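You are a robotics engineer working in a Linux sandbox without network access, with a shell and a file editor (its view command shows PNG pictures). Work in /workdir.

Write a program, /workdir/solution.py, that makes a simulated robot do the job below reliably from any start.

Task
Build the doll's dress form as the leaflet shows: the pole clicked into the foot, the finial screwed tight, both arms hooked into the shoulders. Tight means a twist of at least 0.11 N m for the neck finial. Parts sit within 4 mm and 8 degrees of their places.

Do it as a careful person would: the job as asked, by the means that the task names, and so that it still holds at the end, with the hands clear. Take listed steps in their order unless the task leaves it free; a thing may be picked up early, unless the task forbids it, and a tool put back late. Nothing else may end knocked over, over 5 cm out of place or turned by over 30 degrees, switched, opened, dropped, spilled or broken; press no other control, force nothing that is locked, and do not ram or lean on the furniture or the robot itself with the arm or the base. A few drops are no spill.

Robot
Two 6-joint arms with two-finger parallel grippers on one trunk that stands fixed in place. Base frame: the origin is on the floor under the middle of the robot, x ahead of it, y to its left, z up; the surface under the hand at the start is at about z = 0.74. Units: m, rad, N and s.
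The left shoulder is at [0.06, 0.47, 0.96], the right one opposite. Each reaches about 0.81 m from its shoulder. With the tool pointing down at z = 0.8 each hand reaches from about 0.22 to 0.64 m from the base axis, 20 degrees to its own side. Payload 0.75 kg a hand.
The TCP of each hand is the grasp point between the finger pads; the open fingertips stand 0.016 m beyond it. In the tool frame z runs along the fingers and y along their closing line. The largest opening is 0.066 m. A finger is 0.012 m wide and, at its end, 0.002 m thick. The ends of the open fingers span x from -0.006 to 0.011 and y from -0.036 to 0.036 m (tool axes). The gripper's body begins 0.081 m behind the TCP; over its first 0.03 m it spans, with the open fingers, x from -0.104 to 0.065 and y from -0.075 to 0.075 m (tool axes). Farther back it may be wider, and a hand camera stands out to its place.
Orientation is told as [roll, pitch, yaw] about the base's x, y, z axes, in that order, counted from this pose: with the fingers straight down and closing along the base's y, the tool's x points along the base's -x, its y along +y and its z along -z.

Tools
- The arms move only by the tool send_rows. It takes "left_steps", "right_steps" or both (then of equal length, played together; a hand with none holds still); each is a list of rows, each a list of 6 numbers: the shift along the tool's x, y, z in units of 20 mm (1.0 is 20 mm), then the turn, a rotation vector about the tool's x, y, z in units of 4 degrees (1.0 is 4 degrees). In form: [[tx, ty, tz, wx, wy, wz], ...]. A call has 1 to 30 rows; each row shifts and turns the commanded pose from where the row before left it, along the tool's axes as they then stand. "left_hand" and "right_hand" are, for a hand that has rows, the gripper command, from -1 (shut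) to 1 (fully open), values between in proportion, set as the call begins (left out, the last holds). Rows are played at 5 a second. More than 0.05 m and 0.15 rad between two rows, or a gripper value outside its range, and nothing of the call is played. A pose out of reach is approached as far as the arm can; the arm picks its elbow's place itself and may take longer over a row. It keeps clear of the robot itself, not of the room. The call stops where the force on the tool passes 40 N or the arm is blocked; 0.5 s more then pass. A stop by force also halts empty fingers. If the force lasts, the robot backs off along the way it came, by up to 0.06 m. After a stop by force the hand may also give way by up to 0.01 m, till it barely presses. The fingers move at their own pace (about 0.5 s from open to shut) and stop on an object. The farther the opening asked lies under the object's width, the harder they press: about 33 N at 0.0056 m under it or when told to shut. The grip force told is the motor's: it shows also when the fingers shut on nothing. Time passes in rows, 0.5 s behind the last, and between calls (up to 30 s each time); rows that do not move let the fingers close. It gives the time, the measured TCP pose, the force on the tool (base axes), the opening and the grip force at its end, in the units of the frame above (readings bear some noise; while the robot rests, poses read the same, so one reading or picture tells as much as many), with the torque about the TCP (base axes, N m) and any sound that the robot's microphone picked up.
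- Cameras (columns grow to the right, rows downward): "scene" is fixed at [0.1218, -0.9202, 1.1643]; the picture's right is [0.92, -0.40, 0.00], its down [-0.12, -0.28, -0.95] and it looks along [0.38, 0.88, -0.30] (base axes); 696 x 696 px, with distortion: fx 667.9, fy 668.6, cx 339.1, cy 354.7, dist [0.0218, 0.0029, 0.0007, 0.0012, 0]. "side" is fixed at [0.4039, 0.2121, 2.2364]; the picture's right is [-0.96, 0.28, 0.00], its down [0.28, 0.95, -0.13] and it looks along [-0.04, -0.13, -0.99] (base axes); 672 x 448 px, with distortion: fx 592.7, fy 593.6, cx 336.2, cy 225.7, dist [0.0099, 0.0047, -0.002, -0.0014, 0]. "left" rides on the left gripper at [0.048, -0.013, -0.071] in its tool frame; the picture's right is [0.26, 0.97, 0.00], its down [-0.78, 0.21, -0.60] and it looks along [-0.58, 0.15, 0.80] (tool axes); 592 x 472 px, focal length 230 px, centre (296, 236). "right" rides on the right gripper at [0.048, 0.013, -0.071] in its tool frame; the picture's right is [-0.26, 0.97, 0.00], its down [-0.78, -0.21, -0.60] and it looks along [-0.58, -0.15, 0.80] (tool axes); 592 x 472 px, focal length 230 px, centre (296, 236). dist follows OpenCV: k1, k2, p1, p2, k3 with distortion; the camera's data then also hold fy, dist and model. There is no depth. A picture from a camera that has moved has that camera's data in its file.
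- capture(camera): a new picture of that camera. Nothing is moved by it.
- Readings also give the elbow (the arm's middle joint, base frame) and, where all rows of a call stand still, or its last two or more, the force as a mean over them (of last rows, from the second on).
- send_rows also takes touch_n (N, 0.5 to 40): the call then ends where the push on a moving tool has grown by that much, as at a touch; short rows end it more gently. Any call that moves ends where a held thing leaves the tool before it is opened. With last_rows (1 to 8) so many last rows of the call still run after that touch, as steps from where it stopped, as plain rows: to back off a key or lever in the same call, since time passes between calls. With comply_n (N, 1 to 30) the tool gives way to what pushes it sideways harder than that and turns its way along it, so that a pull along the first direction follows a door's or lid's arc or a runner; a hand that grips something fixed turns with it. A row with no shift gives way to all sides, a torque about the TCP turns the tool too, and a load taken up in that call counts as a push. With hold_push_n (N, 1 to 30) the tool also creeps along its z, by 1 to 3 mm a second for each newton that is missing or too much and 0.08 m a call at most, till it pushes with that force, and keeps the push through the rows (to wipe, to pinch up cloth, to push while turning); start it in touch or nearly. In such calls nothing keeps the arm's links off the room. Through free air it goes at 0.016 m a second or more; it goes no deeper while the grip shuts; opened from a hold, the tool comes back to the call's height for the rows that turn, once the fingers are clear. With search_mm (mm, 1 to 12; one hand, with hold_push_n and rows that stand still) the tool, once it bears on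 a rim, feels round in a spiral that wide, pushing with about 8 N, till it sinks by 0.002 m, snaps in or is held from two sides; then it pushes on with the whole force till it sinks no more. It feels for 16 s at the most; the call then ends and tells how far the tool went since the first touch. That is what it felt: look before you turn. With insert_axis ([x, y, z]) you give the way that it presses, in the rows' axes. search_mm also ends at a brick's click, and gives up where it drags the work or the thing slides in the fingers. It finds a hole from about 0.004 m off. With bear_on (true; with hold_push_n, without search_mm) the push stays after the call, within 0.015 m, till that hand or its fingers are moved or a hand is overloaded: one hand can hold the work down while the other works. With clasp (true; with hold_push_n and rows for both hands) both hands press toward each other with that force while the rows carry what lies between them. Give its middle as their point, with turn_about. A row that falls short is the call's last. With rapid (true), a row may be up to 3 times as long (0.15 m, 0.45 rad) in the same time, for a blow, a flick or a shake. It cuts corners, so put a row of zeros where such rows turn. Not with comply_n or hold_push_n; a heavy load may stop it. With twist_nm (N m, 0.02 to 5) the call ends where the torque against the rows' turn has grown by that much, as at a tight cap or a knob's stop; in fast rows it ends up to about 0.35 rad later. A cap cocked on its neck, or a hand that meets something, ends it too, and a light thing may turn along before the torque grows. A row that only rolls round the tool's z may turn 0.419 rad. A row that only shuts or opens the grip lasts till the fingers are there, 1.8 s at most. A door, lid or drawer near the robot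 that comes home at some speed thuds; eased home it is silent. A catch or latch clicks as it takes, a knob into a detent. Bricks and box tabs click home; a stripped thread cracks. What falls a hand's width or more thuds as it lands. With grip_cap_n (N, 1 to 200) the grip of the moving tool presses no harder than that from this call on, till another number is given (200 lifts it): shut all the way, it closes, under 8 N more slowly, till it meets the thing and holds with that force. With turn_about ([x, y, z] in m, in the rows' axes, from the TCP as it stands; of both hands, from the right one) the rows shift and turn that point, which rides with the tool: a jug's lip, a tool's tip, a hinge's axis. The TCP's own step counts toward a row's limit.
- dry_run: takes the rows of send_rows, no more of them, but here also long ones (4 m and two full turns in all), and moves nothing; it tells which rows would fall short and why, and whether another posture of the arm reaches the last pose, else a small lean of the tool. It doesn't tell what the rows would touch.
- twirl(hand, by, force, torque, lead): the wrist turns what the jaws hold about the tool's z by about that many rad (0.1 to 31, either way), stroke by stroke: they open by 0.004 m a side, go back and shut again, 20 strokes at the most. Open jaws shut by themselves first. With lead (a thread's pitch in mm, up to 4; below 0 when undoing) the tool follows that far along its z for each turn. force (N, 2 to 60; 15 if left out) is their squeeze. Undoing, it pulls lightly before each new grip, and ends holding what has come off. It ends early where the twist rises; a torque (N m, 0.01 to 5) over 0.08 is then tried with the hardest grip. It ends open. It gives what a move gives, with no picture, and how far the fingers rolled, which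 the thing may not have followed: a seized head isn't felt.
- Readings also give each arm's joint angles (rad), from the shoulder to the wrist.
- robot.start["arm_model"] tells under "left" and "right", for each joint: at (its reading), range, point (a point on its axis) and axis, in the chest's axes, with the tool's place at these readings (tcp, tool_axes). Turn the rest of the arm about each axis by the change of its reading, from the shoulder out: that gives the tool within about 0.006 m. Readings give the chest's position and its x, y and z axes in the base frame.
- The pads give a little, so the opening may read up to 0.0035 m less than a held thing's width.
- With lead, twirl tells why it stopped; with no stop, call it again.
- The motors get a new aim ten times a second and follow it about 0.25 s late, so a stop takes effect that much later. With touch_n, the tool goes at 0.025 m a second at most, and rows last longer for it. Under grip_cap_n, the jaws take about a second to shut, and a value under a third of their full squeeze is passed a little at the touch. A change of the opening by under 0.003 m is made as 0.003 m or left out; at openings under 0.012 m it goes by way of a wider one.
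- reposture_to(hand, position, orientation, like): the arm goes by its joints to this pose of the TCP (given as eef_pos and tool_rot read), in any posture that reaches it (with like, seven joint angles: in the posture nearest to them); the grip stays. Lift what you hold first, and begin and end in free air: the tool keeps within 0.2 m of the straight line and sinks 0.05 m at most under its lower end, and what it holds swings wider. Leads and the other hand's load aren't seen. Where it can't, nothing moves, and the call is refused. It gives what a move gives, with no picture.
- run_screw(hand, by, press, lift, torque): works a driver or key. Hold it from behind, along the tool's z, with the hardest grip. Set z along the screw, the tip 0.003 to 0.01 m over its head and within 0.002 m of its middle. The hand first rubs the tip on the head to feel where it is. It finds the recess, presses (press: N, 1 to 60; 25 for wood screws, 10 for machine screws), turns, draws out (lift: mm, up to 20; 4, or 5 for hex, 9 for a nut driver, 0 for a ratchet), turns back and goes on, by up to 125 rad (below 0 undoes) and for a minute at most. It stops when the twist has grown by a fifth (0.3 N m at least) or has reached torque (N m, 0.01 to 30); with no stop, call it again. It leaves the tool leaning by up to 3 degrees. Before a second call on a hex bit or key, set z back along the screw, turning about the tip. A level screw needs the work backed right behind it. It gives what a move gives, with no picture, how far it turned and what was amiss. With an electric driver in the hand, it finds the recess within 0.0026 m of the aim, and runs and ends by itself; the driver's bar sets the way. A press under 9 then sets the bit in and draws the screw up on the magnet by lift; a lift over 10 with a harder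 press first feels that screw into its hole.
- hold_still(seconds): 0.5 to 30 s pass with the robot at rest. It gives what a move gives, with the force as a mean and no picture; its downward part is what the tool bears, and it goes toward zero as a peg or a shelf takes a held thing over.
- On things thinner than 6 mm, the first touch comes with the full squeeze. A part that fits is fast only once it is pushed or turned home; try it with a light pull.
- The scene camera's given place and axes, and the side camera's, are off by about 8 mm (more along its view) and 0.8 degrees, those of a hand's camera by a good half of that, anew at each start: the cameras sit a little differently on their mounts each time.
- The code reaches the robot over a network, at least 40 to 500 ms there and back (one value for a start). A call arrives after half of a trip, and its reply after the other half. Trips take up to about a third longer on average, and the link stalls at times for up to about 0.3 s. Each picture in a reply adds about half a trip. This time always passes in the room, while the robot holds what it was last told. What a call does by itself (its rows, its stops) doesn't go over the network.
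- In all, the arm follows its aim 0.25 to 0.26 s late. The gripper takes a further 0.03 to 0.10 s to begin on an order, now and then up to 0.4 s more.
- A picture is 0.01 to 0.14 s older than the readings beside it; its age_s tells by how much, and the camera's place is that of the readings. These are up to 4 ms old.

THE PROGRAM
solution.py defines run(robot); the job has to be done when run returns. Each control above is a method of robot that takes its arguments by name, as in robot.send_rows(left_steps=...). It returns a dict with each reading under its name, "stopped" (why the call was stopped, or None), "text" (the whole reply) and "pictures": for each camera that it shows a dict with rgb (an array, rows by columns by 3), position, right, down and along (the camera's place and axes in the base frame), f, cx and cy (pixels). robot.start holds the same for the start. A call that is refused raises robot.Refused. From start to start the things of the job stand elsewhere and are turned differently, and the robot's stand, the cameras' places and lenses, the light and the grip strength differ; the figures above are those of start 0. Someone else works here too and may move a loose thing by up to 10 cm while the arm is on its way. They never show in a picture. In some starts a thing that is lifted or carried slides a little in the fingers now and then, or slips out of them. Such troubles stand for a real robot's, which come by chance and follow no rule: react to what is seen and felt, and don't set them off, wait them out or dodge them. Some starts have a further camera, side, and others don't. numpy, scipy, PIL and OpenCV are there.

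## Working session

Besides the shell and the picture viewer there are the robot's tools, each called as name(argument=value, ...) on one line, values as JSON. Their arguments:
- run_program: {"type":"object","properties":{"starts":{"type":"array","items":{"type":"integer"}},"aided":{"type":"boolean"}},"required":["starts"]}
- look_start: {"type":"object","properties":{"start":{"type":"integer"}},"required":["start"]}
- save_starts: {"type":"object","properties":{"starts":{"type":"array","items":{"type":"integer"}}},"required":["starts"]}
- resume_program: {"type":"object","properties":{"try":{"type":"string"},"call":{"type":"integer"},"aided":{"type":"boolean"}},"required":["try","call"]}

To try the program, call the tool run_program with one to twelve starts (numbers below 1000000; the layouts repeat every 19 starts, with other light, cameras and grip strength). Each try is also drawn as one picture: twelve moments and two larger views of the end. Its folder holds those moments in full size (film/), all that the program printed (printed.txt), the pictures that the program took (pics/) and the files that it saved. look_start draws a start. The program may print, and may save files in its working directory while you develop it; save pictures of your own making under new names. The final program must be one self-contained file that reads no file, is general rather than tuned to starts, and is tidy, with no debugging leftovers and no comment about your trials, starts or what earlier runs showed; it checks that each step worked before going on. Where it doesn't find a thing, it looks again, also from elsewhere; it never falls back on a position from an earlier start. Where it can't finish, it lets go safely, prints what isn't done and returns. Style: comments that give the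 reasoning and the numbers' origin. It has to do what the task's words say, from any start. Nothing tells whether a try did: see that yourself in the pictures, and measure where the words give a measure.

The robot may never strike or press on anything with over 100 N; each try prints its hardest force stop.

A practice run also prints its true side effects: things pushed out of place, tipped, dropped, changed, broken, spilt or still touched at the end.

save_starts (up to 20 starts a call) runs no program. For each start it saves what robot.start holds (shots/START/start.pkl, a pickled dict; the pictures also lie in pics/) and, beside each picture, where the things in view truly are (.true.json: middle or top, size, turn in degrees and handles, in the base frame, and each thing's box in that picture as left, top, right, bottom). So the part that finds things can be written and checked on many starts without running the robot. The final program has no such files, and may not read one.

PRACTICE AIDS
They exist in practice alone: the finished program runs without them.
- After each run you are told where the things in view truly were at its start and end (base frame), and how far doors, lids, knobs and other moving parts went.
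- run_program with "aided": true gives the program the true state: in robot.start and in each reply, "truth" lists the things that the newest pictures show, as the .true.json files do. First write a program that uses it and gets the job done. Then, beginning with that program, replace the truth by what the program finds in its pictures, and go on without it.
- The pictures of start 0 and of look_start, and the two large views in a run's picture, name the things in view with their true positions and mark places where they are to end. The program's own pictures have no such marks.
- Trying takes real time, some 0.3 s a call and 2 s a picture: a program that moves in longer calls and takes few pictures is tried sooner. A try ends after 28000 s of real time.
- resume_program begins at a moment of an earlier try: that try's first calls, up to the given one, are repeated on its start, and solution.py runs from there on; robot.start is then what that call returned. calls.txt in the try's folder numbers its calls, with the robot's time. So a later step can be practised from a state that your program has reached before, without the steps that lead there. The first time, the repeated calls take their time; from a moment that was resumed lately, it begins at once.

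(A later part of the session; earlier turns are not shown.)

```bash
cd /workdir/dev; ls; wc -l src/*; cat build.py; ls /workdir/runs | tail -20
```

```text
__pycache__
an1.py
an10.py
an11.py
an12.py
an13.py
an14.py
an2.py
an3.py
an4.py
an5.py
an6.py
an7.py
an8.py
an9.py
bot.py
build.py
cal1.pkl
cal1.py
cal2.py
carve.py
cmp.py
col.py
dims.py
dims2.py
e1.py
e2.py
ed.py
exp
fake.py
fing.py
fv.py
grid0.py
gridfit.py
kin.py
lagfit.py
lagfit2.py
lib.py
mont.py
mv.py
off.py
plot.py
res.py
rp.py
shapes0.py
sights.pkl
src
src_028
src_032
src_035
src_037
stiff.py
sv.py
t1.py
t10.py
t11.py
t12.py
t13.py
t14.py
t15.py
t16.py
t17.py
t18.py
t19.py
t2.py
t20.py
t21.py
t22.py
t3.py
t4.py
t5.py
t6.py
t7.py
t8.py
t9.py
tl.py
tq.py
tq2.py
true025.pkl
truths.py
view.py
vz.py
yw.py
   95 src/a_head.py
  131 src/b_arm.py
  164 src/c_grid.py
  114 src/d_shape.py
   66 src/e_parts.py
  153 src/f_vision.py
  118 src/f_wchart.py
  143 src/g_move.py
  132 src/h_room.py
   92 src/i_search.py
  216 src/j_hand.py
  381 src/k_job.py
 1805 total
import glob,sys
src=''.join(open(f).read() for f in sorted(glob.glob('/workdir/dev/src/*.py')))
open('/workdir/dev/lib.py','w').write(src)
if len(sys.argv)>1:
    src+=open('/workdir/dev/exp/dbg.py').read()+open(f'/workdir/dev/exp/{sys.argv[1]}.py').read()
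open('/workdir/solution.py','w').write(src)
compile(src,'solution.py','exec')
036_start48
036_start49
037_start47
038_start47
039_start47
040_start47
041_start45
042_start47
043_start50
043_start51
043_start52
043_start53
043_start54
043_start55
044_start54
044_start56
044_start61
044_start62
044_start63
044_start65
```

```bash
cd /workdir/dev; cp -r src src_044; cat src/a_head.py src/b_arm.py src/c_grid.py
```

```text
"""Build the doll's dress form as the leaflet shows."""
import collections
import contextlib
import copy
import functools
import itertools

import cv2
import numpy as np

TABLE = 0.74              # height of the bench, from the task's text
MM = 1e-3
DEG = np.pi / 180
X, Y, Z = np.eye(3)


class Stuck(Exception):
    """A step could not be done."""


class Lost(Stuck):
    """A part is not where it was thought to be."""


# ---------------------------------------------------------------------------
# Poses are 4 x 4 matrices.

def unit(v):
    return v / np.maximum(np.linalg.norm(v, axis=-1, keepdims=True), 1e-12)


def norm(v):
    return float(np.linalg.norm(v))


def rot(vector):
    return cv2.Rodrigues(np.asarray(vector, float))[0]


def rotvec(R):
    return cv2.Rodrigues(np.ascontiguousarray(R[:3, :3]))[0].ravel()


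def pose(p=(0, 0, 0), R=np.eye(3)):
    T = np.eye(4)
    T[:3, :3], T[:3, 3] = R, p
    return T


def inv(T):
    return pose(-T[:3, :3].T @ T[:3, 3], T[:3, :3].T)


def apply(T, points):
    return np.asarray(points) @ T[:3, :3].T + T[:3, 3]


def moved(T, shift=(0, 0, 0), turn=(0, 0, 0)):
    """T shifted, and turned about its own origin, both in the outer frame's axes."""
    return pose(T[:3, 3] + shift, rot(turn) @ T[:3, :3])


def nudged(T, step, pivot):
    """T shifted, and turned about a pivot, all in its own axes."""
    return T @ moved(pose(pivot), step[:3], step[3:]) @ pose(-pivot)


def offset(T, goal):
    """The shift and the turn that `moved` needs to take T to the goal."""
    return np.r_[goal[:3, 3] - T[:3, 3], rotvec(goal[:3, :3] @ T[:3, :3].T)]


def apart(T, U):
    """The distance between two poses, with turns counted at 0.2 m, the length of a hand."""
    return norm(offset(T, U) * np.repeat([1, 0.2], 3))


def wrap(angle, period=2 * np.pi):
    return (angle + period / 2) % period - period / 2


def heading(v):
    return float(np.arctan2(v[1], v[0]))


def level(azimuth):
    return np.array([np.cos(azimuth), np.sin(azimuth), 0.0])


DOWN = np.diag([-1.0, 1.0, -1.0])      # the tool's axes at roll = pitch = yaw = 0


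def hand_pose(p, azimuth, tilt):
    """Fingers down, then tipped by `tilt` toward `azimuth`; the closing line stays level."""
    return pose(p, rot(azimuth * Z) @ rot(-tilt * Y) @ DOWN)


# ---------------------------------------------------------------------------
# The arms

JOINTS = [0, 1, 3, 4, 5, 6]            # the third of the seven readings is always zero
LINK_TO_TOOL = np.array([[0, 0, 1.0], [0, 1, 0], [-1, 0, 0]])


class Arm:
    """Kinematics of one arm, and what is known of its state.

    `bias` (added to the joint readings), `base` (how the whole arm sits askew) and `mount`
    (the camera on the tool) are found from the pictures, see Calibration.
    """

    # Fitted to where moves end: by how much (rad) a joint sags per metre of the hand's lever,
    # and by how much it trails its command, without load and per metre of that lever.
    SAG = np.array([0, 52, 26, 78, 22, 0]) * 1e-3
    FRICTION, GEAR_FRICTION = np.array([[2, 2, 6.5, 2.5, 2.5, 1.5], [0, 39, 0, 0, 0, 0]]) * 1e-3
    STIFFNESS = np.array([100, 240, 450, 60, 200, 10])   # N m per rad, from readings while pressing

    def __init__(self, name, start):
        self.name = name
        self.side = 1 if name == "right" else -1      # the left arm is the right one's mirror image
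        model = start["arm_model"][name]
        points = np.array(model["point"]) + np.round(start["chest position"], 3)
        tcp = np.array(model["tcp"]) + np.round(start["chest position"], 3)
        self.shoulder = points[1]
        upper = points[3] - points[1]
        self.lengths = norm(upper), norm(points[5] - points[3]), norm(tcp - points[5])
        self.crank = np.arccos(upper[2] / norm(upper)) - model["at"][1]
        self.limits = np.array(model["range"])[JOINTS]
        self.q = np.array(model["at"])[JOINTS]
        self.bias, self.base = np.zeros(6), np.eye(4)
        self.command = self.fk(self.q)
        self.told_mount = inv(self.command) @ camera_pose(start["pictures"][name])
        self.mount = self.told_mount
        self.droop = np.zeros(6)                      # what `lead` leaves over, learnt from where moves end
        self.held = None
        self.mat_colour = None
        self.read(start)

    def frames(self, q):
        """The tool's pose, and a point on each joint's axis with that axis."""
        upper, fore, tool = self.lengths
        swung = rot(self.side * q[0] * Z)
        forearm = swung @ rot((q[1] + q[2] - np.pi / 2) * Y)
        rolled = forearm @ rot(self.side * q[3] * X)
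        hand = rolled @ rot(q[4] * Y) @ rot(self.side * q[5] * X)
        elbow = self.shoulder + upper * swung @ [np.sin(q[1] + self.crank), 0, np.cos(q[1] + self.crank)]
        wrist = elbow + fore * forearm[:, 0]
        points = np.array([self.shoulder, self.shoulder, elbow, wrist, wrist, wrist])
        axes = np.array([self.side * Z, swung[:, 1], swung[:, 1], self.side * forearm[:, 0],
                         rolled[:, 1], self.side * hand[:, 0]])
        T = pose(wrist + tool * hand[:, 0], hand @ LINK_TO_TOOL)
        return self.base @ T, apply(self.base, points), axes @ self.base[:3, :3].T

    def fk(self, q):
        return self.frames(q)[0]

    def told(self, q):
        """The tool's pose as the robot itself reckons it."""
        return inv(self.base) @ self.fk(q)

    def jacobian(self, q, point=(0, 0, 0)):
        """How a point of the tool (tool axes) shifts, and the tool turns, with the joints."""
        T, points, axes = self.frames(q)
        return np.r_[np.cross(axes, apply(T, point) - points).T, axes.T]

    def ik(self, T):
        """Joint angles with the elbow up and the wrist bent down, or None if out of reach."""
        upper, fore, tool = self.lengths
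        T = inv(self.base) @ T
        v = T[:3, 3] - tool * T[:3, 2] - self.shoulder
        r = norm(v)
        if not 0.1 < r < upper + fore:
            return None
        lean = np.arccos(v[2] / r) - np.arccos((upper ** 2 + r ** 2 - fore ** 2) / (2 * upper * r))
        bend = np.arccos((r ** 2 - upper ** 2 - fore ** 2) / (2 * upper * fore))
        forearm = rot(heading(v) * Z) @ rot((lean + bend - np.pi / 2) * Y)
        W = forearm.T @ T[:3, :3] @ LINK_TO_TOOL.T
        return np.array([self.side * heading(v), lean - self.crank, bend + self.crank,
                         self.side * np.arctan2(W[1, 0], -W[2, 0]), np.arccos(np.clip(W[0, 0], -1, 1)),
                         self.side * np.arctan2(W[0, 1], W[0, 2])])

    def ease(self, T):
        """How far (rad) the posture for T is from a joint's end, a stretched elbow or a straight wrist."""
        q = self.ik(T)
        if q is None:
            return -1.0
        ends = np.minimum(q - self.bias - self.limits[:, 0], self.limits[:, 1] - q + self.bias)
        return min(ends.min(), q[2] - self.crank - 0.2, q[4] - 0.15, 2.5 - abs(q[3]))

    def lead(self, q, way=0):
        """The command that lets the joints rest at the readings q, when they last went this way (-1 to 1 each)."""
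        lever = self.jacobian(q, -0.1 * Z)[2]
        return self.told(q + self.droop + self.SAG * lever + way * (self.FRICTION + self.GEAR_FRICTION * np.abs(lever)))

    def read(self, reply):
        """Take over a reply. The TCP's position is told finer than the joint angles, so it refines them."""
        q = np.array(reply[self.name + "_joint angles"])[JOINTS]
        J = self.jacobian(q)[:3]
        miss = np.array(reply[self.name + "_eef_pos"]) - self.told(q)[:3, 3]
        self.q = q + J.T @ np.linalg.solve(J @ J.T + 0.01 * np.eye(3), miss)
        self.gap = reply[self.name + "_finger_gap"]
        self.force = np.array(reply[self.name + "_force"])

    @property
    def tool(self):
        """Where the tool truly is."""
        return self.fk(self.q + self.bias)

    @property
    def aim(self):
        """The joint angles of the commanded pose."""
        return self.ik(self.base @ self.command)

    def release(self):
        """Note that the held part is free now, where the hand has it."""
        part, self.held = self.held, None
        part.pose = self.tool @ part.pose
        return part

    def outward(self, point):
        return heading(point - self.shoulder)


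def camera_pose(picture):
    U, _, V = np.linalg.svd(np.c_[picture["right"], picture["down"], picture["along"]])
    return pose(picture["position"], U @ V)


# ---------------------------------------------------------------------------
# Self-calibration. The readings are off by millimetres and degrees, while the fits have
# 0.3 mm of play. The cutting mat's ruled squares give a hand camera's true pose.

SQUARE = 0.05             # the ruling's pitch, measured against the trays' known size


def mat_mask(rgb):
    r, g, b = cv2.GaussianBlur(rgb.astype(np.float32), (0, 0), 1.5).transpose(2, 0, 1)
    green = (g > 1.08 * r) & (g > 1.05 * b)
    if green.sum() < 500:
        return np.zeros(green.shape, np.uint8)
    green &= g > 0.42 * np.percentile(g[green], 75)      # the black fingers mirror the mat dimly
    return cv2.morphologyEx(green.astype(np.uint8), cv2.MORPH_CLOSE, np.ones((3, 3)))


def ruling_points(rgb):
    """Points on the crests of the mat's pale lines, and the lines' normals, in pixels."""
    mat = cv2.erode(mat_mask(rgb), np.ones((11, 11))) > 0
    if not mat.any():
        return np.zeros((0, 2)), np.zeros((0, 2))
    light = np.log(cv2.GaussianBlur(rgb.astype(np.float32) @ np.float32([.45, .4, .15]), (0, 0), 1.2) + 8)
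    gx, gy, xx, yy, xy = (cv2.Sobel(light, -1, i, j) / (8 if i + j == 1 else 4)
                          for i, j in ((1, 0), (0, 1), (2, 0), (0, 2), (1, 1)))
    curve = np.maximum(np.hypot((xx - yy) / 2, xy) - (xx + yy) / 2, 1e-6)
    angle = 0.5 * np.arctan2(-2 * xy, yy - xx)
    to_crest = (gx * np.cos(angle) + gy * np.sin(angle)) / curve
    grain = 1.48 * np.median(np.abs(xx[mat]))
    crest = mat & (np.abs(to_crest) < 0.6) & (curve > max(2.5 * grain, 0.003))
    crest[:3] = crest[-3:] = crest[:, :3] = crest[:, -3:] = False
    _, labels, stats, _ = cv2.connectedComponentsWithStats(crest.astype(np.uint8))
    crest &= stats[labels, cv2.CC_STAT_AREA] >= 8
    c, s, total = (cv2.GaussianBlur(crest * curve * w, (0, 0), 2.5)
                   for w in (np.cos(2 * angle), np.sin(2 * angle), 1))
    crest &= np.hypot(c, s) > 0.8 * total                # straight runs only, no crossings
    v, u = np.nonzero(crest)
    own, mean = angle[crest], 0.5 * np.arctan2(s, c)[crest]
    points = np.c_[u, v] + to_crest[crest][:, None] * np.c_[np.cos(own), np.sin(own)]
    return points, np.c_[np.cos(mean), np.sin(mean)]


def pose_over_mat(picture, guess, slack):
    """The camera's pose in the mat's frame (lines at whole squares, the mat at z = 0).

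    Returns it with its information matrix, or None if too little ruling shows.
    `slack` is how far (rad) the guess's turn may be off.
    """
    uv, n = ruling_points(picture["rgb"])
    p, R = guess[:3, 3], guess[:3, :3]
    rays = np.c_[(uv - (picture["cx"], picture["cy"])) / picture["f"], np.ones(len(uv))]
    steep = unit(rays) @ R[2] < -0.3
    rays, n = rays[steep], n[steep]
    if len(rays) < 150:
        return None
    # The turn: each bit of line spans a plane with the camera that must hold the x or the y axis.
    planes = unit(np.cross(rays, np.c_[-n[:, 1], n[:, 0], np.zeros(len(n))]))
    for scale in (0.12, 0.08, 0.05, 0.03, 0.03, 0.03):
        W = planes @ R.T
        k = (np.abs(W[:, 0]) < np.abs(W[:, 1])).astype(int)      # the coordinate that the line keeps
        along = np.eye(3)[1 - k]
        r, J = (W * along).sum(1), np.cross(W, along)
        w = 0.1 / (scale * (1 + (r / scale) ** 2)) ** 2
        R = rot(-np.linalg.solve((J.T * w) @ J + np.eye(3) / slack ** 2,
                                 (J.T * w) @ r + rotvec(R @ guess[:3, :3].T) / slack ** 2)) @ R
    rays, k = rays[np.abs(r) < 0.08], k[np.abs(r) < 0.08]
    if min(k.sum(), (1 - k).sum()) < 40:
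        return None
    # The height at which the lines repeat with the right pitch; their phase gives x and y.
    i, D = np.arange(len(k)), rays @ R.T
    heights = p[2] + np.arange(-0.4, 0.4, 0.02) * slack
    waves = unit(D)[:, 2] ** 2 * np.exp(-2j * np.pi * heights[:, None] * D[i, k] / D[:, 2] / SQUARE)
    waves = np.c_[waves[:, k == 0].sum(1), waves[:, k == 1].sum(1)]
    best = np.abs(waves).sum(1).argmax()
    xy = -np.angle(waves[best]) / (2 * np.pi) * SQUARE
    p = np.r_[p[:2] + wrap(xy - p[:2], SQUARE), heights[best]]
    # All six together, on the points' distance from their lines in pixels.
    for scale in (4, 3, 2, 1.5, 1, 0.7, 0.5, 0.5):
        D = rays @ R.T
        line = np.round((p[k] - p[2] * D[i, k] / D[:, 2]) / SQUARE) * SQUARE
        plane, by_shift = np.zeros((2, len(k), 3))
        plane[i, k], plane[:, 2] = -p[2], p[k] - line
        by_shift[i, k], by_shift[:, 2] = D[:, 2], -D[i, k]
        gain = picture["f"] / np.linalg.norm((plane @ R)[:, :2], axis=1)
        r, J = (plane * D).sum(1) * gain, np.c_[by_shift, np.cross(D, plane)] * gain[:, None]
        w = 1 / (1 + (r / scale) ** 2) ** 2
        info = (J.T * w) @ J + 10 * np.eye(6)
        step = -np.linalg.solve(info, (J.T * w) @ r)
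        p, R = p + step[:3], rot(step[3:]) @ R
    # Neighbouring points err alike, so each counts as if good to 1 px though they scatter by 0.2.
    return (pose(p, R), info) if np.mean(np.abs(r) < 1) > 0.85 else None


class Calibration:
    """Least squares for both arms' joint biases, camera mounts and bases, and for where the mat lies."""

    # Expected sizes. Per arm: six biases, the mount's shift and turn, the base's shift and lean.
    # Then the mat's x, y and turn.
    SPREAD = np.r_[np.tile(np.r_[12, 5, 5, 40, 20, 70, [4] * 3, [6] * 3, [3] * 3, [5] * 2], 2), 1000, 1000, 5] * 1e-3
    # What the model leaves unexplained in one picture.
    NOISE = np.diag(np.r_[[0.3 * MM] * 3, [1.2e-3] * 3] ** 2)

    def __init__(self, arms):
        self.arms = arms
        self.x = np.zeros(len(self.SPREAD))
        self.sights = []

    @property
    def mat(self):
        return pose((self.x[-3], self.x[-2], TABLE), rot(self.x[-1] * Z))

    def count(self, arm):
        return sum(sight[0] is arm for sight in self.sights)

    def locate(self, arm, picture):
        """The true pose of the camera for a new picture, which also betters the calibration."""
        q = arm.ik(arm.base @ camera_pose(picture) @ inv(arm.told_mount))
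        if q is not None and np.abs(q - arm.q).max() < 0.2:
            arm.q = q
        settled = self.count(arm) >= 5
        guess = arm.tool @ arm.mount
        tries = (pose_over_mat(picture, inv(self.mat) @ guess, slack) for slack in (0.07, 0.03, 0.01)[2 * settled:])
        found = next(filter(None, tries), None)
        if found is None:
            return guess
        seen, cov = found[0], np.linalg.inv(found[1])
        miss = offset(guess, self.mat @ seen)
        if settled and (norm(miss[:3]) > 8 * MM or norm(miss[3:]) > 2 * DEG):
            return guess
        if not settled:
            # All squares look alike. The camera's turn and height, which don't hang on that,
            # first take out most of the arm's error; then the nearest square is the right one.
            self.solve(self.sights + [(arm, arm.q, seen, cov + np.diag([1, 1, 0, 0, 0, 0]))])
            place = (inv(self.mat) @ arm.tool @ arm.mount)[:2, 3]
            seen[:2, 3] = place + wrap(seen[:2, 3] - place, SQUARE)
        self.sights.append((arm, arm.q, seen, cov))
        self.solve(self.sights)
        guess = arm.tool @ arm.mount
        step = self.NOISE @ np.linalg.solve(self.NOISE + cov, offset(guess, self.mat @ seen))
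        return moved(guess, step[:3], step[3:])

    def solve(self, sights):
        for _ in range(3 if len(sights) < 16 else 1):
            H, g = np.diag(self.SPREAD ** -2), -self.x / self.SPREAD ** 2
            for arm, q, seen, cov in sights:
                T, at = arm.fk(q + arm.bias), 17 * self.arms.index(arm)
                camera = self.mat @ seen
                J = np.zeros((6, len(self.x)))
                J[:, at:at + 6] = arm.jacobian(q + arm.bias, arm.mount[:3, 3])
                J[:3, at + 6:at + 9] = J[3:, at + 9:at + 12] = T[:3, :3]
                J[:5, at + 12:at + 17] = np.eye(5)
                J[:3, at + 15:at + 17] = np.cross([X, Y], camera[:3, 3] - arm.shoulder).T
                J[0, -3] = J[1, -2] = J[5, -1] = -1
                J[:3, -1] = -np.cross(Z, camera[:3, 3] - self.mat[:3, 3])
                miss, W = offset(T @ arm.mount, camera), np.linalg.inv(self.NOISE + cov)
                if self.count(arm) > 6:                  # a picture taken under load counts less
                    W /= max(1, miss @ W @ miss / 12)
                H += J.T @ W @ J
                g += J.T @ W @ miss
            self.x += np.linalg.solve(H, g)
            for arm, x in zip(self.arms, self.x[:-3].reshape(2, -1)):
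                arm.bias, arm.mount = x[:6].copy(), moved(arm.told_mount, x[6:9], x[9:12])
                arm.base = nudged(np.eye(4), np.r_[x[12:], 0], arm.shoulder)
```

```bash
cd /workdir/dev; cat src/d_shape.py src/e_parts.py src/f_vision.py
```

```text
# ---------------------------------------------------------------------------
# Shapes. A solid is a convex body: 18 rows (nx, ny, nz, d) with n . p <= d inside.

def rings(*profile, sides=48, at=(0, 0, 0)):
    """Vertices [ring, corner] of a round or oval body from (z, radius) or (z, half x, half y), in mm."""
    z, a, b = np.array([(ring[0], ring[1], ring[-1]) for ring in profile], float).T[..., None]
    angle = 2 * np.pi * (np.arange(sides) + 0.5) / sides
    grow = np.sqrt(2) if sides == 4 else 1
    return (np.stack([grow * a * np.cos(angle), grow * b * np.sin(angle), z + 0 * angle], -1) + at) * MM


def boxes(*profile):
    """Vertices of a square-cornered body from (z, x from, x to, y from, y to), in mm."""
    return np.array([[(x1, y1, z), (x0, y1, z), (x0, y0, z), (x1, y0, z)] for z, x0, x1, y0, y1 in profile]) * MM


def side_normals(V):
    W = np.roll(V, -1, 1)
    return unit(np.cross(W[1:] - V[:-1], V[1:] - W[:-1]))


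def solids_of(V):
    V = V[:, ::max(1, V.shape[1] // 16)]
    N = side_normals(V)
    return np.array([np.r_[np.resize(np.c_[n, (n * low).sum(1)], (16, 4)), [[0, 0, -1, -low[0, 2]], [0, 0, 1, high[0, 2]]]]
                     for n, low, high in zip(N, V[:-1], V[1:])])


def carried(T, solids):
    n = solids[..., :3] @ T[:3, :3].T
    return np.concatenate([n, solids[..., 3:] + n @ T[:3, 3:]], -1)


def distance(solids, points):
    """A lower bound on each point's distance from the nearest solid; negative inside."""
    return (solids[..., :3] @ points.T - solids[..., 3:]).max(1).min(0)


def hidden(solids, eye, points):
    """Which points the solids hide from the eye. They are shrunk a little, so none hides its own outline."""
    start = solids[..., :3] @ points.T - solids[..., 3:] + 0.3 * MM
    change = solids[..., :3] @ eye[:, None] - solids[..., 3:] + 0.3 * MM - start
    crossing = -start / np.where(np.abs(change) < 1e-12, 1e-12, change)
    enter, leave = np.where(change < 0, crossing, 0).max(1), np.where(change >= 0, crossing, 1).min(1)
    return (np.minimum(leave, 1) > np.maximum(enter, 0)).any(0)


class Shape:
    """Edges (two ends, two face normals), solids and surface points of a rigid thing."""

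    def __init__(self, bodies=(), holes=(), parts=()):
        edges, solids, points = [], [], []
        for V in bodies:
            W, N = np.roll(V, -1, 1), side_normals(V)
            cap = np.tile(Z, (1, V.shape[1], 1))
            faces = np.concatenate([-cap, N, cap])
            edges += [np.stack([V, W, faces[:-1], faces[1:]], 2), np.stack([V[:-1], V[1:], np.roll(N, 1, 1), N], 2)]
            solids.append(solids_of(V))
            for low, high in zip(V[:-1], V[1:]):
                points += list(np.linspace(low, high, 2 + int(abs(high - low)[0, 2] / (12 * MM)))[:, ::max(1, len(low) // 16)])
        for V in holes:                                  # outlines on a top face; the normals make them sharp
            edges.append(np.stack([V, np.roll(V, -1, 1), Z + 0 * V, 0.5 * Z + 0 * V], 2))
        for shape, T in parts:
            edges.append(np.concatenate([apply(T, shape.edges[:, :2]), shape.edges[:, 2:] @ T[:3, :3].T], 1))
            solids.append(carried(T, shape.solids))
            points.append(apply(T, shape.points))
        self.edges = np.concatenate([e.reshape(-1, 4, 3) for e in edges])
        self.solids, self.points = np.concatenate(solids), np.concatenate(points)
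        self.sharp = (self.edges[:, 2] * self.edges[:, 3]).sum(1) < 0.85

    def above(self, z):
        """The same thing with only those edges that reach over this height."""
        shape, keep = copy.copy(self), self.edges[:, :2, 2].max(1) > z
        shape.edges, shape.sharp = self.edges[keep], self.sharp[keep]
        return shape

    def outline(self, eye, step, limit=300):
        """Points that show as edges from the eye, about `step` rad apart, and the edges' directions."""
        A, B, one, two = self.edges.transpose(1, 0, 2)
        sight = eye - (A + B) / 2
        one, two = (one * unit(sight)).sum(1), (two * unit(sight)).sum(1)
        shown = ((one > 0) != (two > 0)) | (self.sharp & (np.minimum(one, two) > 0.08))
        A, along, sight = A[shown], (B - A)[shown], sight[shown]
        span = np.linalg.norm(np.cross(along, sight), axis=1) / (sight ** 2).sum(1)
        span /= np.maximum(1, np.linalg.norm(along, axis=1) / 0.035)      # long edges tell no more than short ones
        ends = np.r_[0, np.cumsum(span)]
        step = max(step, ends[-1] / limit)
        at = np.arange(step / 2, ends[-1], step)
        k = np.searchsorted(ends, at) - 1
        points = A[k] + along[k] * ((at - ends[k]) / span[k])[:, None]
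        seen = ~hidden(self.solids, eye, points)
        return points[seen], unit(along[k][seen])


# The gripper in the tool frame: the task's figures, filled in from pictures of one hand taken by the other.
FINGER = boxes((-81, -17, 19, 7, 28), (-46, -23, 26.5, 4, 29), (-40, -19, 23, 3, 24), (16.5, -4, 5.5, 0, 2.5))
HAND = [boxes((-112, -23, 25, -75, 75), (-81, -23, 25, -75, 75)),            # the fingers' rail
        boxes((-230, -28, 28, -32, 32), (-112, -28, 28, -32, 32)),           # the wrist
        boxes((-140, -112, -23, -34, 34), (-108, -118, -23, -34, 34), (-81, -104, -23, -34, 34)),   # a bracket
        boxes((-100, 25, 65, -28, 28), (-66, 38, 62, -28, 28))]              # the camera
MIRROR = np.diag([1.0, -1, 1, 1])


def finger_poses(gap):
    return pose(gap / 2 * Y), MIRROR @ pose(gap / 2 * Y)


@functools.lru_cache(256)
def hand_shape(gap_mm, tips=True):
    """Its first six solids are the fingers. Without `tips` they lack the 25 mm that must come close to things."""
    finger = Shape([FINGER if tips else np.r_[FINGER[:-1], [FINGER[-1] + 0.45 * (FINGER[-2] - FINGER[-1])]]])
    return Shape(parts=[(finger, T) for T in finger_poses(gap_mm * MM)] + [(Shape(HAND), np.eye(4))])


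# ---------------------------------------------------------------------------
# The kit. Sizes (mm) were measured in close pictures. Each part's z runs up the finished
# form from the middle of its underside, and its x along its longer width.

def square(z, x=0, half=(5.2, 5.2)):
    return rings((z, *half), sides=4, at=(x, 0, 0))


class Part:
    def __init__(self, name, colour, shape, period, grip_height, width, sides, ups=(Z,), flip=0, end=(0, 0, 0)):
        self.name, self.colour, self.shape = name, colour, shape
        self.turns = [pose(R=rot(a * DEG * Z)) for a in range(0, 360, period)]      # which leave it the same
        self.grip_point, self.width = grip_height * MM * Z, width * MM
        self.sides = sides                               # the azimuths (degrees) from which a hand may take it
        self.period, self.flip = period, flip            # flipped, the hand has its camera toward the part's top
        self.middle = (shape.points.min(0) + shape.points.max(0)) / 2 * Z
        self.height = shape.points[:, 2].max()
        self.flat = self.height < 0.65 * self.width      # it can be drawn along by its top without tipping
        self.rests = [self.resting(unit(np.array(up, float))) for up in ups]
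        self.end = np.array(end) * MM                    # its point that goes in first
        self.seat = None                                 # where it is to go, in the foot's frame
        self.source = None                               # where it was last picked up
        self.pose = None                                 # where it lies, or its pose in the hand that holds it

    def resting(self, up):
        """Its pose on a floor at z = 0 with this side up and its middle over the origin."""
        axis = np.cross(up, Z)
        T = pose(R=rot(np.arccos(up[2]) * (unit(axis) if norm(axis) else X)))
        return moved(T, -apply(T, self.middle) * (1, 1, 0) - apply(T, self.shape.points)[:, 2].min() * Z)


def kit():
    def block(name, colour, period, grip_height, *profile, slots=()):
        top = profile[-1][0]
        holes = [square(top)] + [square(top, x, (2.8, 5.85)) for x in slots]
        width = 2 * np.interp(grip_height, [ring[0] for ring in profile], [ring[-1] for ring in profile])
        sides = range(0, 360, 180 if period == 180 else 15)      # ovals fit the jaws only crosswise
        return Part(name, colour, Shape([rings(*profile)], holes), period, grip_height, width, sides)

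    ball = [(22.3 - 10.7 * np.cos(a), 10.7 * np.sin(a)) for a in np.linspace(0.5, 3.05, 9)]
    finial = Shape([rings((0, 16), (8.6, 16), (13.7, 6)), rings(*ball, sides=16)])
    pole = Part("pole", "white", Shape([rings((0, 3.6), (3.5, 5), (240, 5), (244, 3.2), sides=4),
                                        rings((19, 11.8), (23, 11.8)), rings((244, 2.8), (257.5, 2.8), sides=16)]),
                90, 120, 10, (0, 90, 180, 270), [X])
    pole.rests.append(moved(pole.rests[0], 5.2 * MM * Z))        # on its cradles
    arm = Shape([rings((0, 3), (1.5, 5.6), (4, 7.6), (8, 8.5), (53, 11.2), (96, 12), (108, 9.2), (110, 7.7), (112, 4.9),
                       sides=32),
                 boxes((112, -4, 38, -5, 5), (115, -4, 38, -5, 5)), boxes((96, 34, 38, -5, 5), (112, 34, 38, -5, 5))])
    lying = [(-0.12, 1, 0.03), (-0.12, -1, 0.03)]        # on its taper, with the hook's tip drooping
    return [block("foot", "iron", 90, 22, (0, 61.8), (6.9, 61.8), (10.6, 50), (20, 21.9), (27.8, 17.1)),
            pole,
            block("sleeve", "brown", 90, 36, (0, 11.9), (3.8, 14.2), (46.2, 14.2), (50, 11.9)),
            block("hip", "pink", 180, 25, (0, 40.3, 25.5), (4.3, 44.2, 27.9), (14.1, 46, 29), (30, 43.6, 27.4),
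                  (46, 36.9, 23.2)),
            block("lower disc", "brown", 180, 4, (0, 36.4, 22.9), (8.9, 36.4, 22.9)),
            block("waist", "pink", 180, 14, (0, 36, 22.7), (28, 36, 22.7)),
            block("upper disc", "brown", 180, 4, (0, 36.4, 22.9), (8.9, 36.4, 22.9)),
            block("chest", "pink", 180, 23, (0, 37.2, 23.3), (31, 46.3, 29.3), (36, 46, 29.1)),
            block("shoulder", "pink", 180, 10, (0, 46.3, 29.1), (8.1, 46.8, 29.4), (16.3, 43.3, 27.2),
                  (20.2, 33.6, 20.9), slots=(-26.1, 26.1)),
            block("neck", "pink", 90, 12, (0, 19), (24, 16)),
            Part("finial", "brown", finial, 15, 4, 32, range(0, 360, 15)),
            Part("first arm", "pink", arm, 360, 44, 21.4, (90, 270), lying, np.pi, (36, 0, 96)),
            Part("second arm", "pink", arm, 360, 44, 21.4, (90, 270), lying, np.pi, (36, 0, 96))]


# ---------------------------------------------------------------------------
# Seeing things

# Each material's shades as log(R/G), log(G/B) and log(G), less the mat's, which takes out the light and
# the camera's cast. They are cluster means of measured pixels, from shadow to sheen.
COLOURS = {"mat": [(0, 0, 0)],
           "tray": [(.6, .32, -.3), (.56, .21, .04), (.52, .15, .26), (.45, .11, .4), (.28, .1, .3)],
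           "pink": [(.92, .07, -.87), (.79, -.09, -.29), (.72, -.12, 0), (.58, -.14, .2)],
           "brown": [(.82, .44, -.95), (.76, .29, -.68), (.69, .12, -.43), (.58, -.02, -.2)],
           "iron": [(.36, -.17, -.55)],
           "white": [(.38, -.13, .3), (.28, -.21, .6)],
           "other": [(.6, .9, 0), (.35, -.05, -1.6)]}
SHADES = np.concatenate(list(COLOURS.values())).astype(np.float32)
COLOUR_OF_SHADE = np.repeat(np.eye(len(COLOURS), dtype=np.float32), [len(c) for c in COLOURS.values()], 0)


def log_colour(rgb):
    r, g, b = np.moveaxis(np.log(rgb + 4), -1, 0)
    return np.stack([r - g, g - b, g], -1)


def sample(image, uv):
    """The image at these pixel positions. OpenCV wants them as a table with rows of limited length."""
    count = uv[..., 0].size
    table = np.resize(uv.astype(np.float32), (count // 512 + 1, 512, 2))
    values = cv2.remap(image, table, None, cv2.INTER_LINEAR, borderMode=cv2.BORDER_REPLICATE)
    return values.reshape(-1, *image.shape[2:])[:count].reshape(uv.shape[:-1] + image.shape[2:])


class View:
    """A hand camera's picture with its true pose, and where both hands were."""

    def __init__(self, picture, camera, owner, arms):
        self.camera, self.f, self.centre = camera, picture["f"], np.array([picture["cx"], picture["cy"]])
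        self.rgb = cv2.GaussianBlur(picture["rgb"].astype(np.float32), (0, 0), 0.7)
        mat = mat_mask(picture["rgb"]) > 0
        if mat.mean() > 0.1 or owner.mat_colour is None:
            owner.mat_colour = np.median(log_colour(self.rgb[mat][::20]), 0) if mat.any() else np.zeros(3)
        self.mat_colour = owner.mat_colour
        self.tools = {arm: arm.tool for arm in arms}
        self.tools[owner] = camera @ inv(owner.mount)
        self.solids = np.concatenate([carried(self.tools[arm], hand_shape(round(arm.gap / MM)).solids[
            :6 if arm is owner else None]) for arm in arms])
        fingers = np.zeros(mat.shape, np.uint8)
        for T in finger_poses(owner.gap):
            uv = self.project(apply(self.tools[owner] @ T, FINGER))
            for i in range(len(uv) - 1):
                cv2.fillConvexPoly(fingers, cv2.convexHull(uv[i:i + 2].reshape(-1, 2).astype(np.int32)), 1)
        fingers[[0, -1]] = fingers[:, [0, -1]] = 1
        self.margin = cv2.distanceTransform(1 - fingers, cv2.DIST_L2, 3)     # pixels to a finger or the border

    def project(self, points):
        c = apply(inv(self.camera), points)
        return self.centre + self.f * c[..., :2] / np.maximum(c[..., 2:], 2 * MM)

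    def votes(self, points):
        """For each point, how likely (0 to 1) its pixel is of each of the COLOURS; all 0 where it doesn't show."""
        away = (log_colour(self.rgb[::2, ::2]) - self.mat_colour)[:, :, None] - SHADES
        odds = (1 + ((away / (0.045, 0.065, 0.35)) ** 2).sum(-1) / 4) ** -3 @ COLOUR_OF_SHADE
        odds *= (self.margin[::2, ::2, None] > 3) / (odds.sum(-1, keepdims=True) + 2e-3)
        u, v = np.clip(np.rint(self.project(points) / 2), 0, np.array(odds.shape[1::-1]) - 1).astype(int).T
        return odds.astype(np.float32)[v, u]

    def contrast(self, uv, normal, reach):
        """Edge strength across each point's edge, at half-pixel steps from -reach to reach."""
        across = np.arange(-reach - 0.5, reach + 0.6, 0.5)[:, None] * normal[:, None]
        strips = [sample(self.rgb, (uv + k * normal @ [[0, 1], [-1, 0]])[:, None] + across) for k in (-1.5, 0, 1.5)]
        mean = sum(strips) / 3
        step = np.linalg.norm(mean[:, 2:] - mean[:, :-2], axis=-1)
        slant = np.linalg.norm(strips[2] - strips[0], axis=-1)[:, 1:-1] / 3
        return step, np.maximum(step - slant, 0) / (0.02 * mean[:, 1:-1].mean(-1) + 2)


def edge_points(shape, T, view, solids, pivot):
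    """The shape's visible edge points in a view, their normals, and how each moves along its normal with T."""
    eye = apply(inv(T), view.camera[:3, 3])
    points, along = shape.outline(eye, 3 / view.f)
    uv = view.project(apply(T, points))
    margin = sample(view.margin, uv)
    keep = (uv > 3).all(1) & (uv < np.array(view.rgb.shape[1::-1]) - 4).all(1) & ((margin > 3) | (margin == 0))
    keep[keep] = ~hidden(np.r_[view.solids, solids], view.camera[:3, 3], apply(T, points[keep]))
    points, along, uv = points[keep], along[keep], uv[keep]
    R = (inv(view.camera) @ T)[:3, :3]
    plane = np.cross(points - eye, along)                # through the eye and the edge
    plane /= np.linalg.norm((plane @ R.T)[:, :2], axis=1, keepdims=True) + 1e-12
    gain = view.f / ((points - eye) @ R[2])
    return uv, (plane @ R.T)[:, :2], np.c_[plane, np.cross(points - pivot, plane)] * gain[:, None]


NO_SOLIDS = np.zeros((0, 18, 4))


def fit(shape, T, views, spread, pivot=np.zeros(3), held_by=None, solids=NO_SOLIDS):
    """The pose near T that lays the shape's edges on the pictures', and the share of them that is borne out.

    `spread` is how far T may be off: shifts along and turns about the shape's own axes at `pivot`.
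    With `held_by`, T is in that hand's tool frame. `solids` may stand in the way.
    """
    spread, start, total = np.array(spread, float), T, np.zeros(6)
    random = np.random.default_rng(0)
    for stage in ("wide", "wide", 2, 1.5, 1.5):
        found = [(view, *edge_points(shape, view.tools[held_by] @ T if held_by else T, view, solids, pivot))
                 for view in views]
        found = [f for f in found if len(f[1])]
        if sum(len(f[1]) for f in found) < 15:
            return start, 0.0
        J = np.concatenate([f[3] for f in found]) * spread           # pixels per standard deviation
        rows, z = np.arange(len(J)), total / spread
        width = 1 if T is start else 0.3
        reach = stage if stage != "wide" else int(np.clip(3 * width * np.linalg.norm(J, axis=1).mean(), 3, 40))
        step, strength = map(np.concatenate, zip(*(view.contrast(uv, n, reach) for view, uv, n, _ in found)))
        strength = (strength ** 2 / (strength ** 2 + 4)).astype(np.float32)
        if stage == "wide":
            # Try many poses at once and close in on the best, so that no single wrong edge can catch the fit.
            crest = strength * (step >= cv2.dilate(step, np.ones((1, 5))))
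            crest = cv2.distanceTransform((crest < 0.3).astype(np.uint8).reshape(1, -1), cv2.DIST_L1, 3).reshape(step.shape) / 2
            mean, cov = np.zeros(6), np.eye(6) * (1.3 * width) ** 2
            for soft in np.geomspace(max(reach / 8, 1), 0.8, 5):
                tries = mean + np.r_[np.zeros((1, 6)), random.standard_normal((500, 6))] @ np.linalg.cholesky(cov).T
                at = np.clip(np.rint(2 * (tries @ J.T + reach)), 0, 4 * reach).astype(int)
                score = (1 / (1 + (crest / soft) ** 2))[rows, at].mean(1) - 0.004 * ((z + tries) ** 2).sum(1)
                best = tries[np.argsort(-score)[:25]]
                mean, cov = (best[0] + best.mean(0)) / 2, 1.3 * np.cov(best.T) + 1e-6 * np.eye(6)
            change = best[0]
        else:
            at = np.arange(-reach, reach + 0.1, 0.5)
            peak = (step[:, 1:-1] >= step[:, 2:]) & (step[:, 1:-1] > step[:, :-2])
            k = (peak * step[:, 1:-1] * np.exp(-(at[1:-1] / reach) ** 2)).argmax(1) + 1
            a, b, c = step[rows, k - 1], step[rows, k], step[rows, k + 1]
            miss = at[k] + 0.25 * (a - c) / np.minimum(a - 2 * b + c, -1e-6) * peak[rows, k - 1]
            sure, change = strength[rows, k] * peak[rows, k - 1], np.zeros(6)
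            for _ in range(4):
                w = sure / (1 + ((miss - J @ change) / 0.7) ** 2)
                change = np.linalg.solve((J.T * w) @ J + 2 * np.eye(6), (J.T * w) @ miss - 2 * z)
        total += change * spread
        T = nudged(start, total, pivot)
    return T, float(np.mean((sure > 0.25) & (np.abs(miss - J @ change) < 1)))


def squared(part, T, views):
    """T turned about the part's axis till the square hole in its top lies as the pictures show it."""
    angle = np.arange(48) * np.pi / 24
    # A circle of 6.2 mm runs outside the hole's sides and inside its dark corners.
    ring = apply(T, np.c_[6.2 * MM * np.cos(angle), 6.2 * MM * np.sin(angle), 0 * angle + part.height])
    wave = 0
    for view in views:
        uv, sight = view.project(ring), view.camera[:3, 3] - ring[0]
        if sample(view.margin, uv).min() > 2:
            weight = max(0, sight @ T[:3, 2]) ** 2 / norm(sight) ** 4
            wave += weight * np.log(sample(view.rgb, uv).sum(1) + 12) @ np.exp(4j * angle)
    return T @ pose(R=rot(np.angle(wave) / 4 * Z))
```

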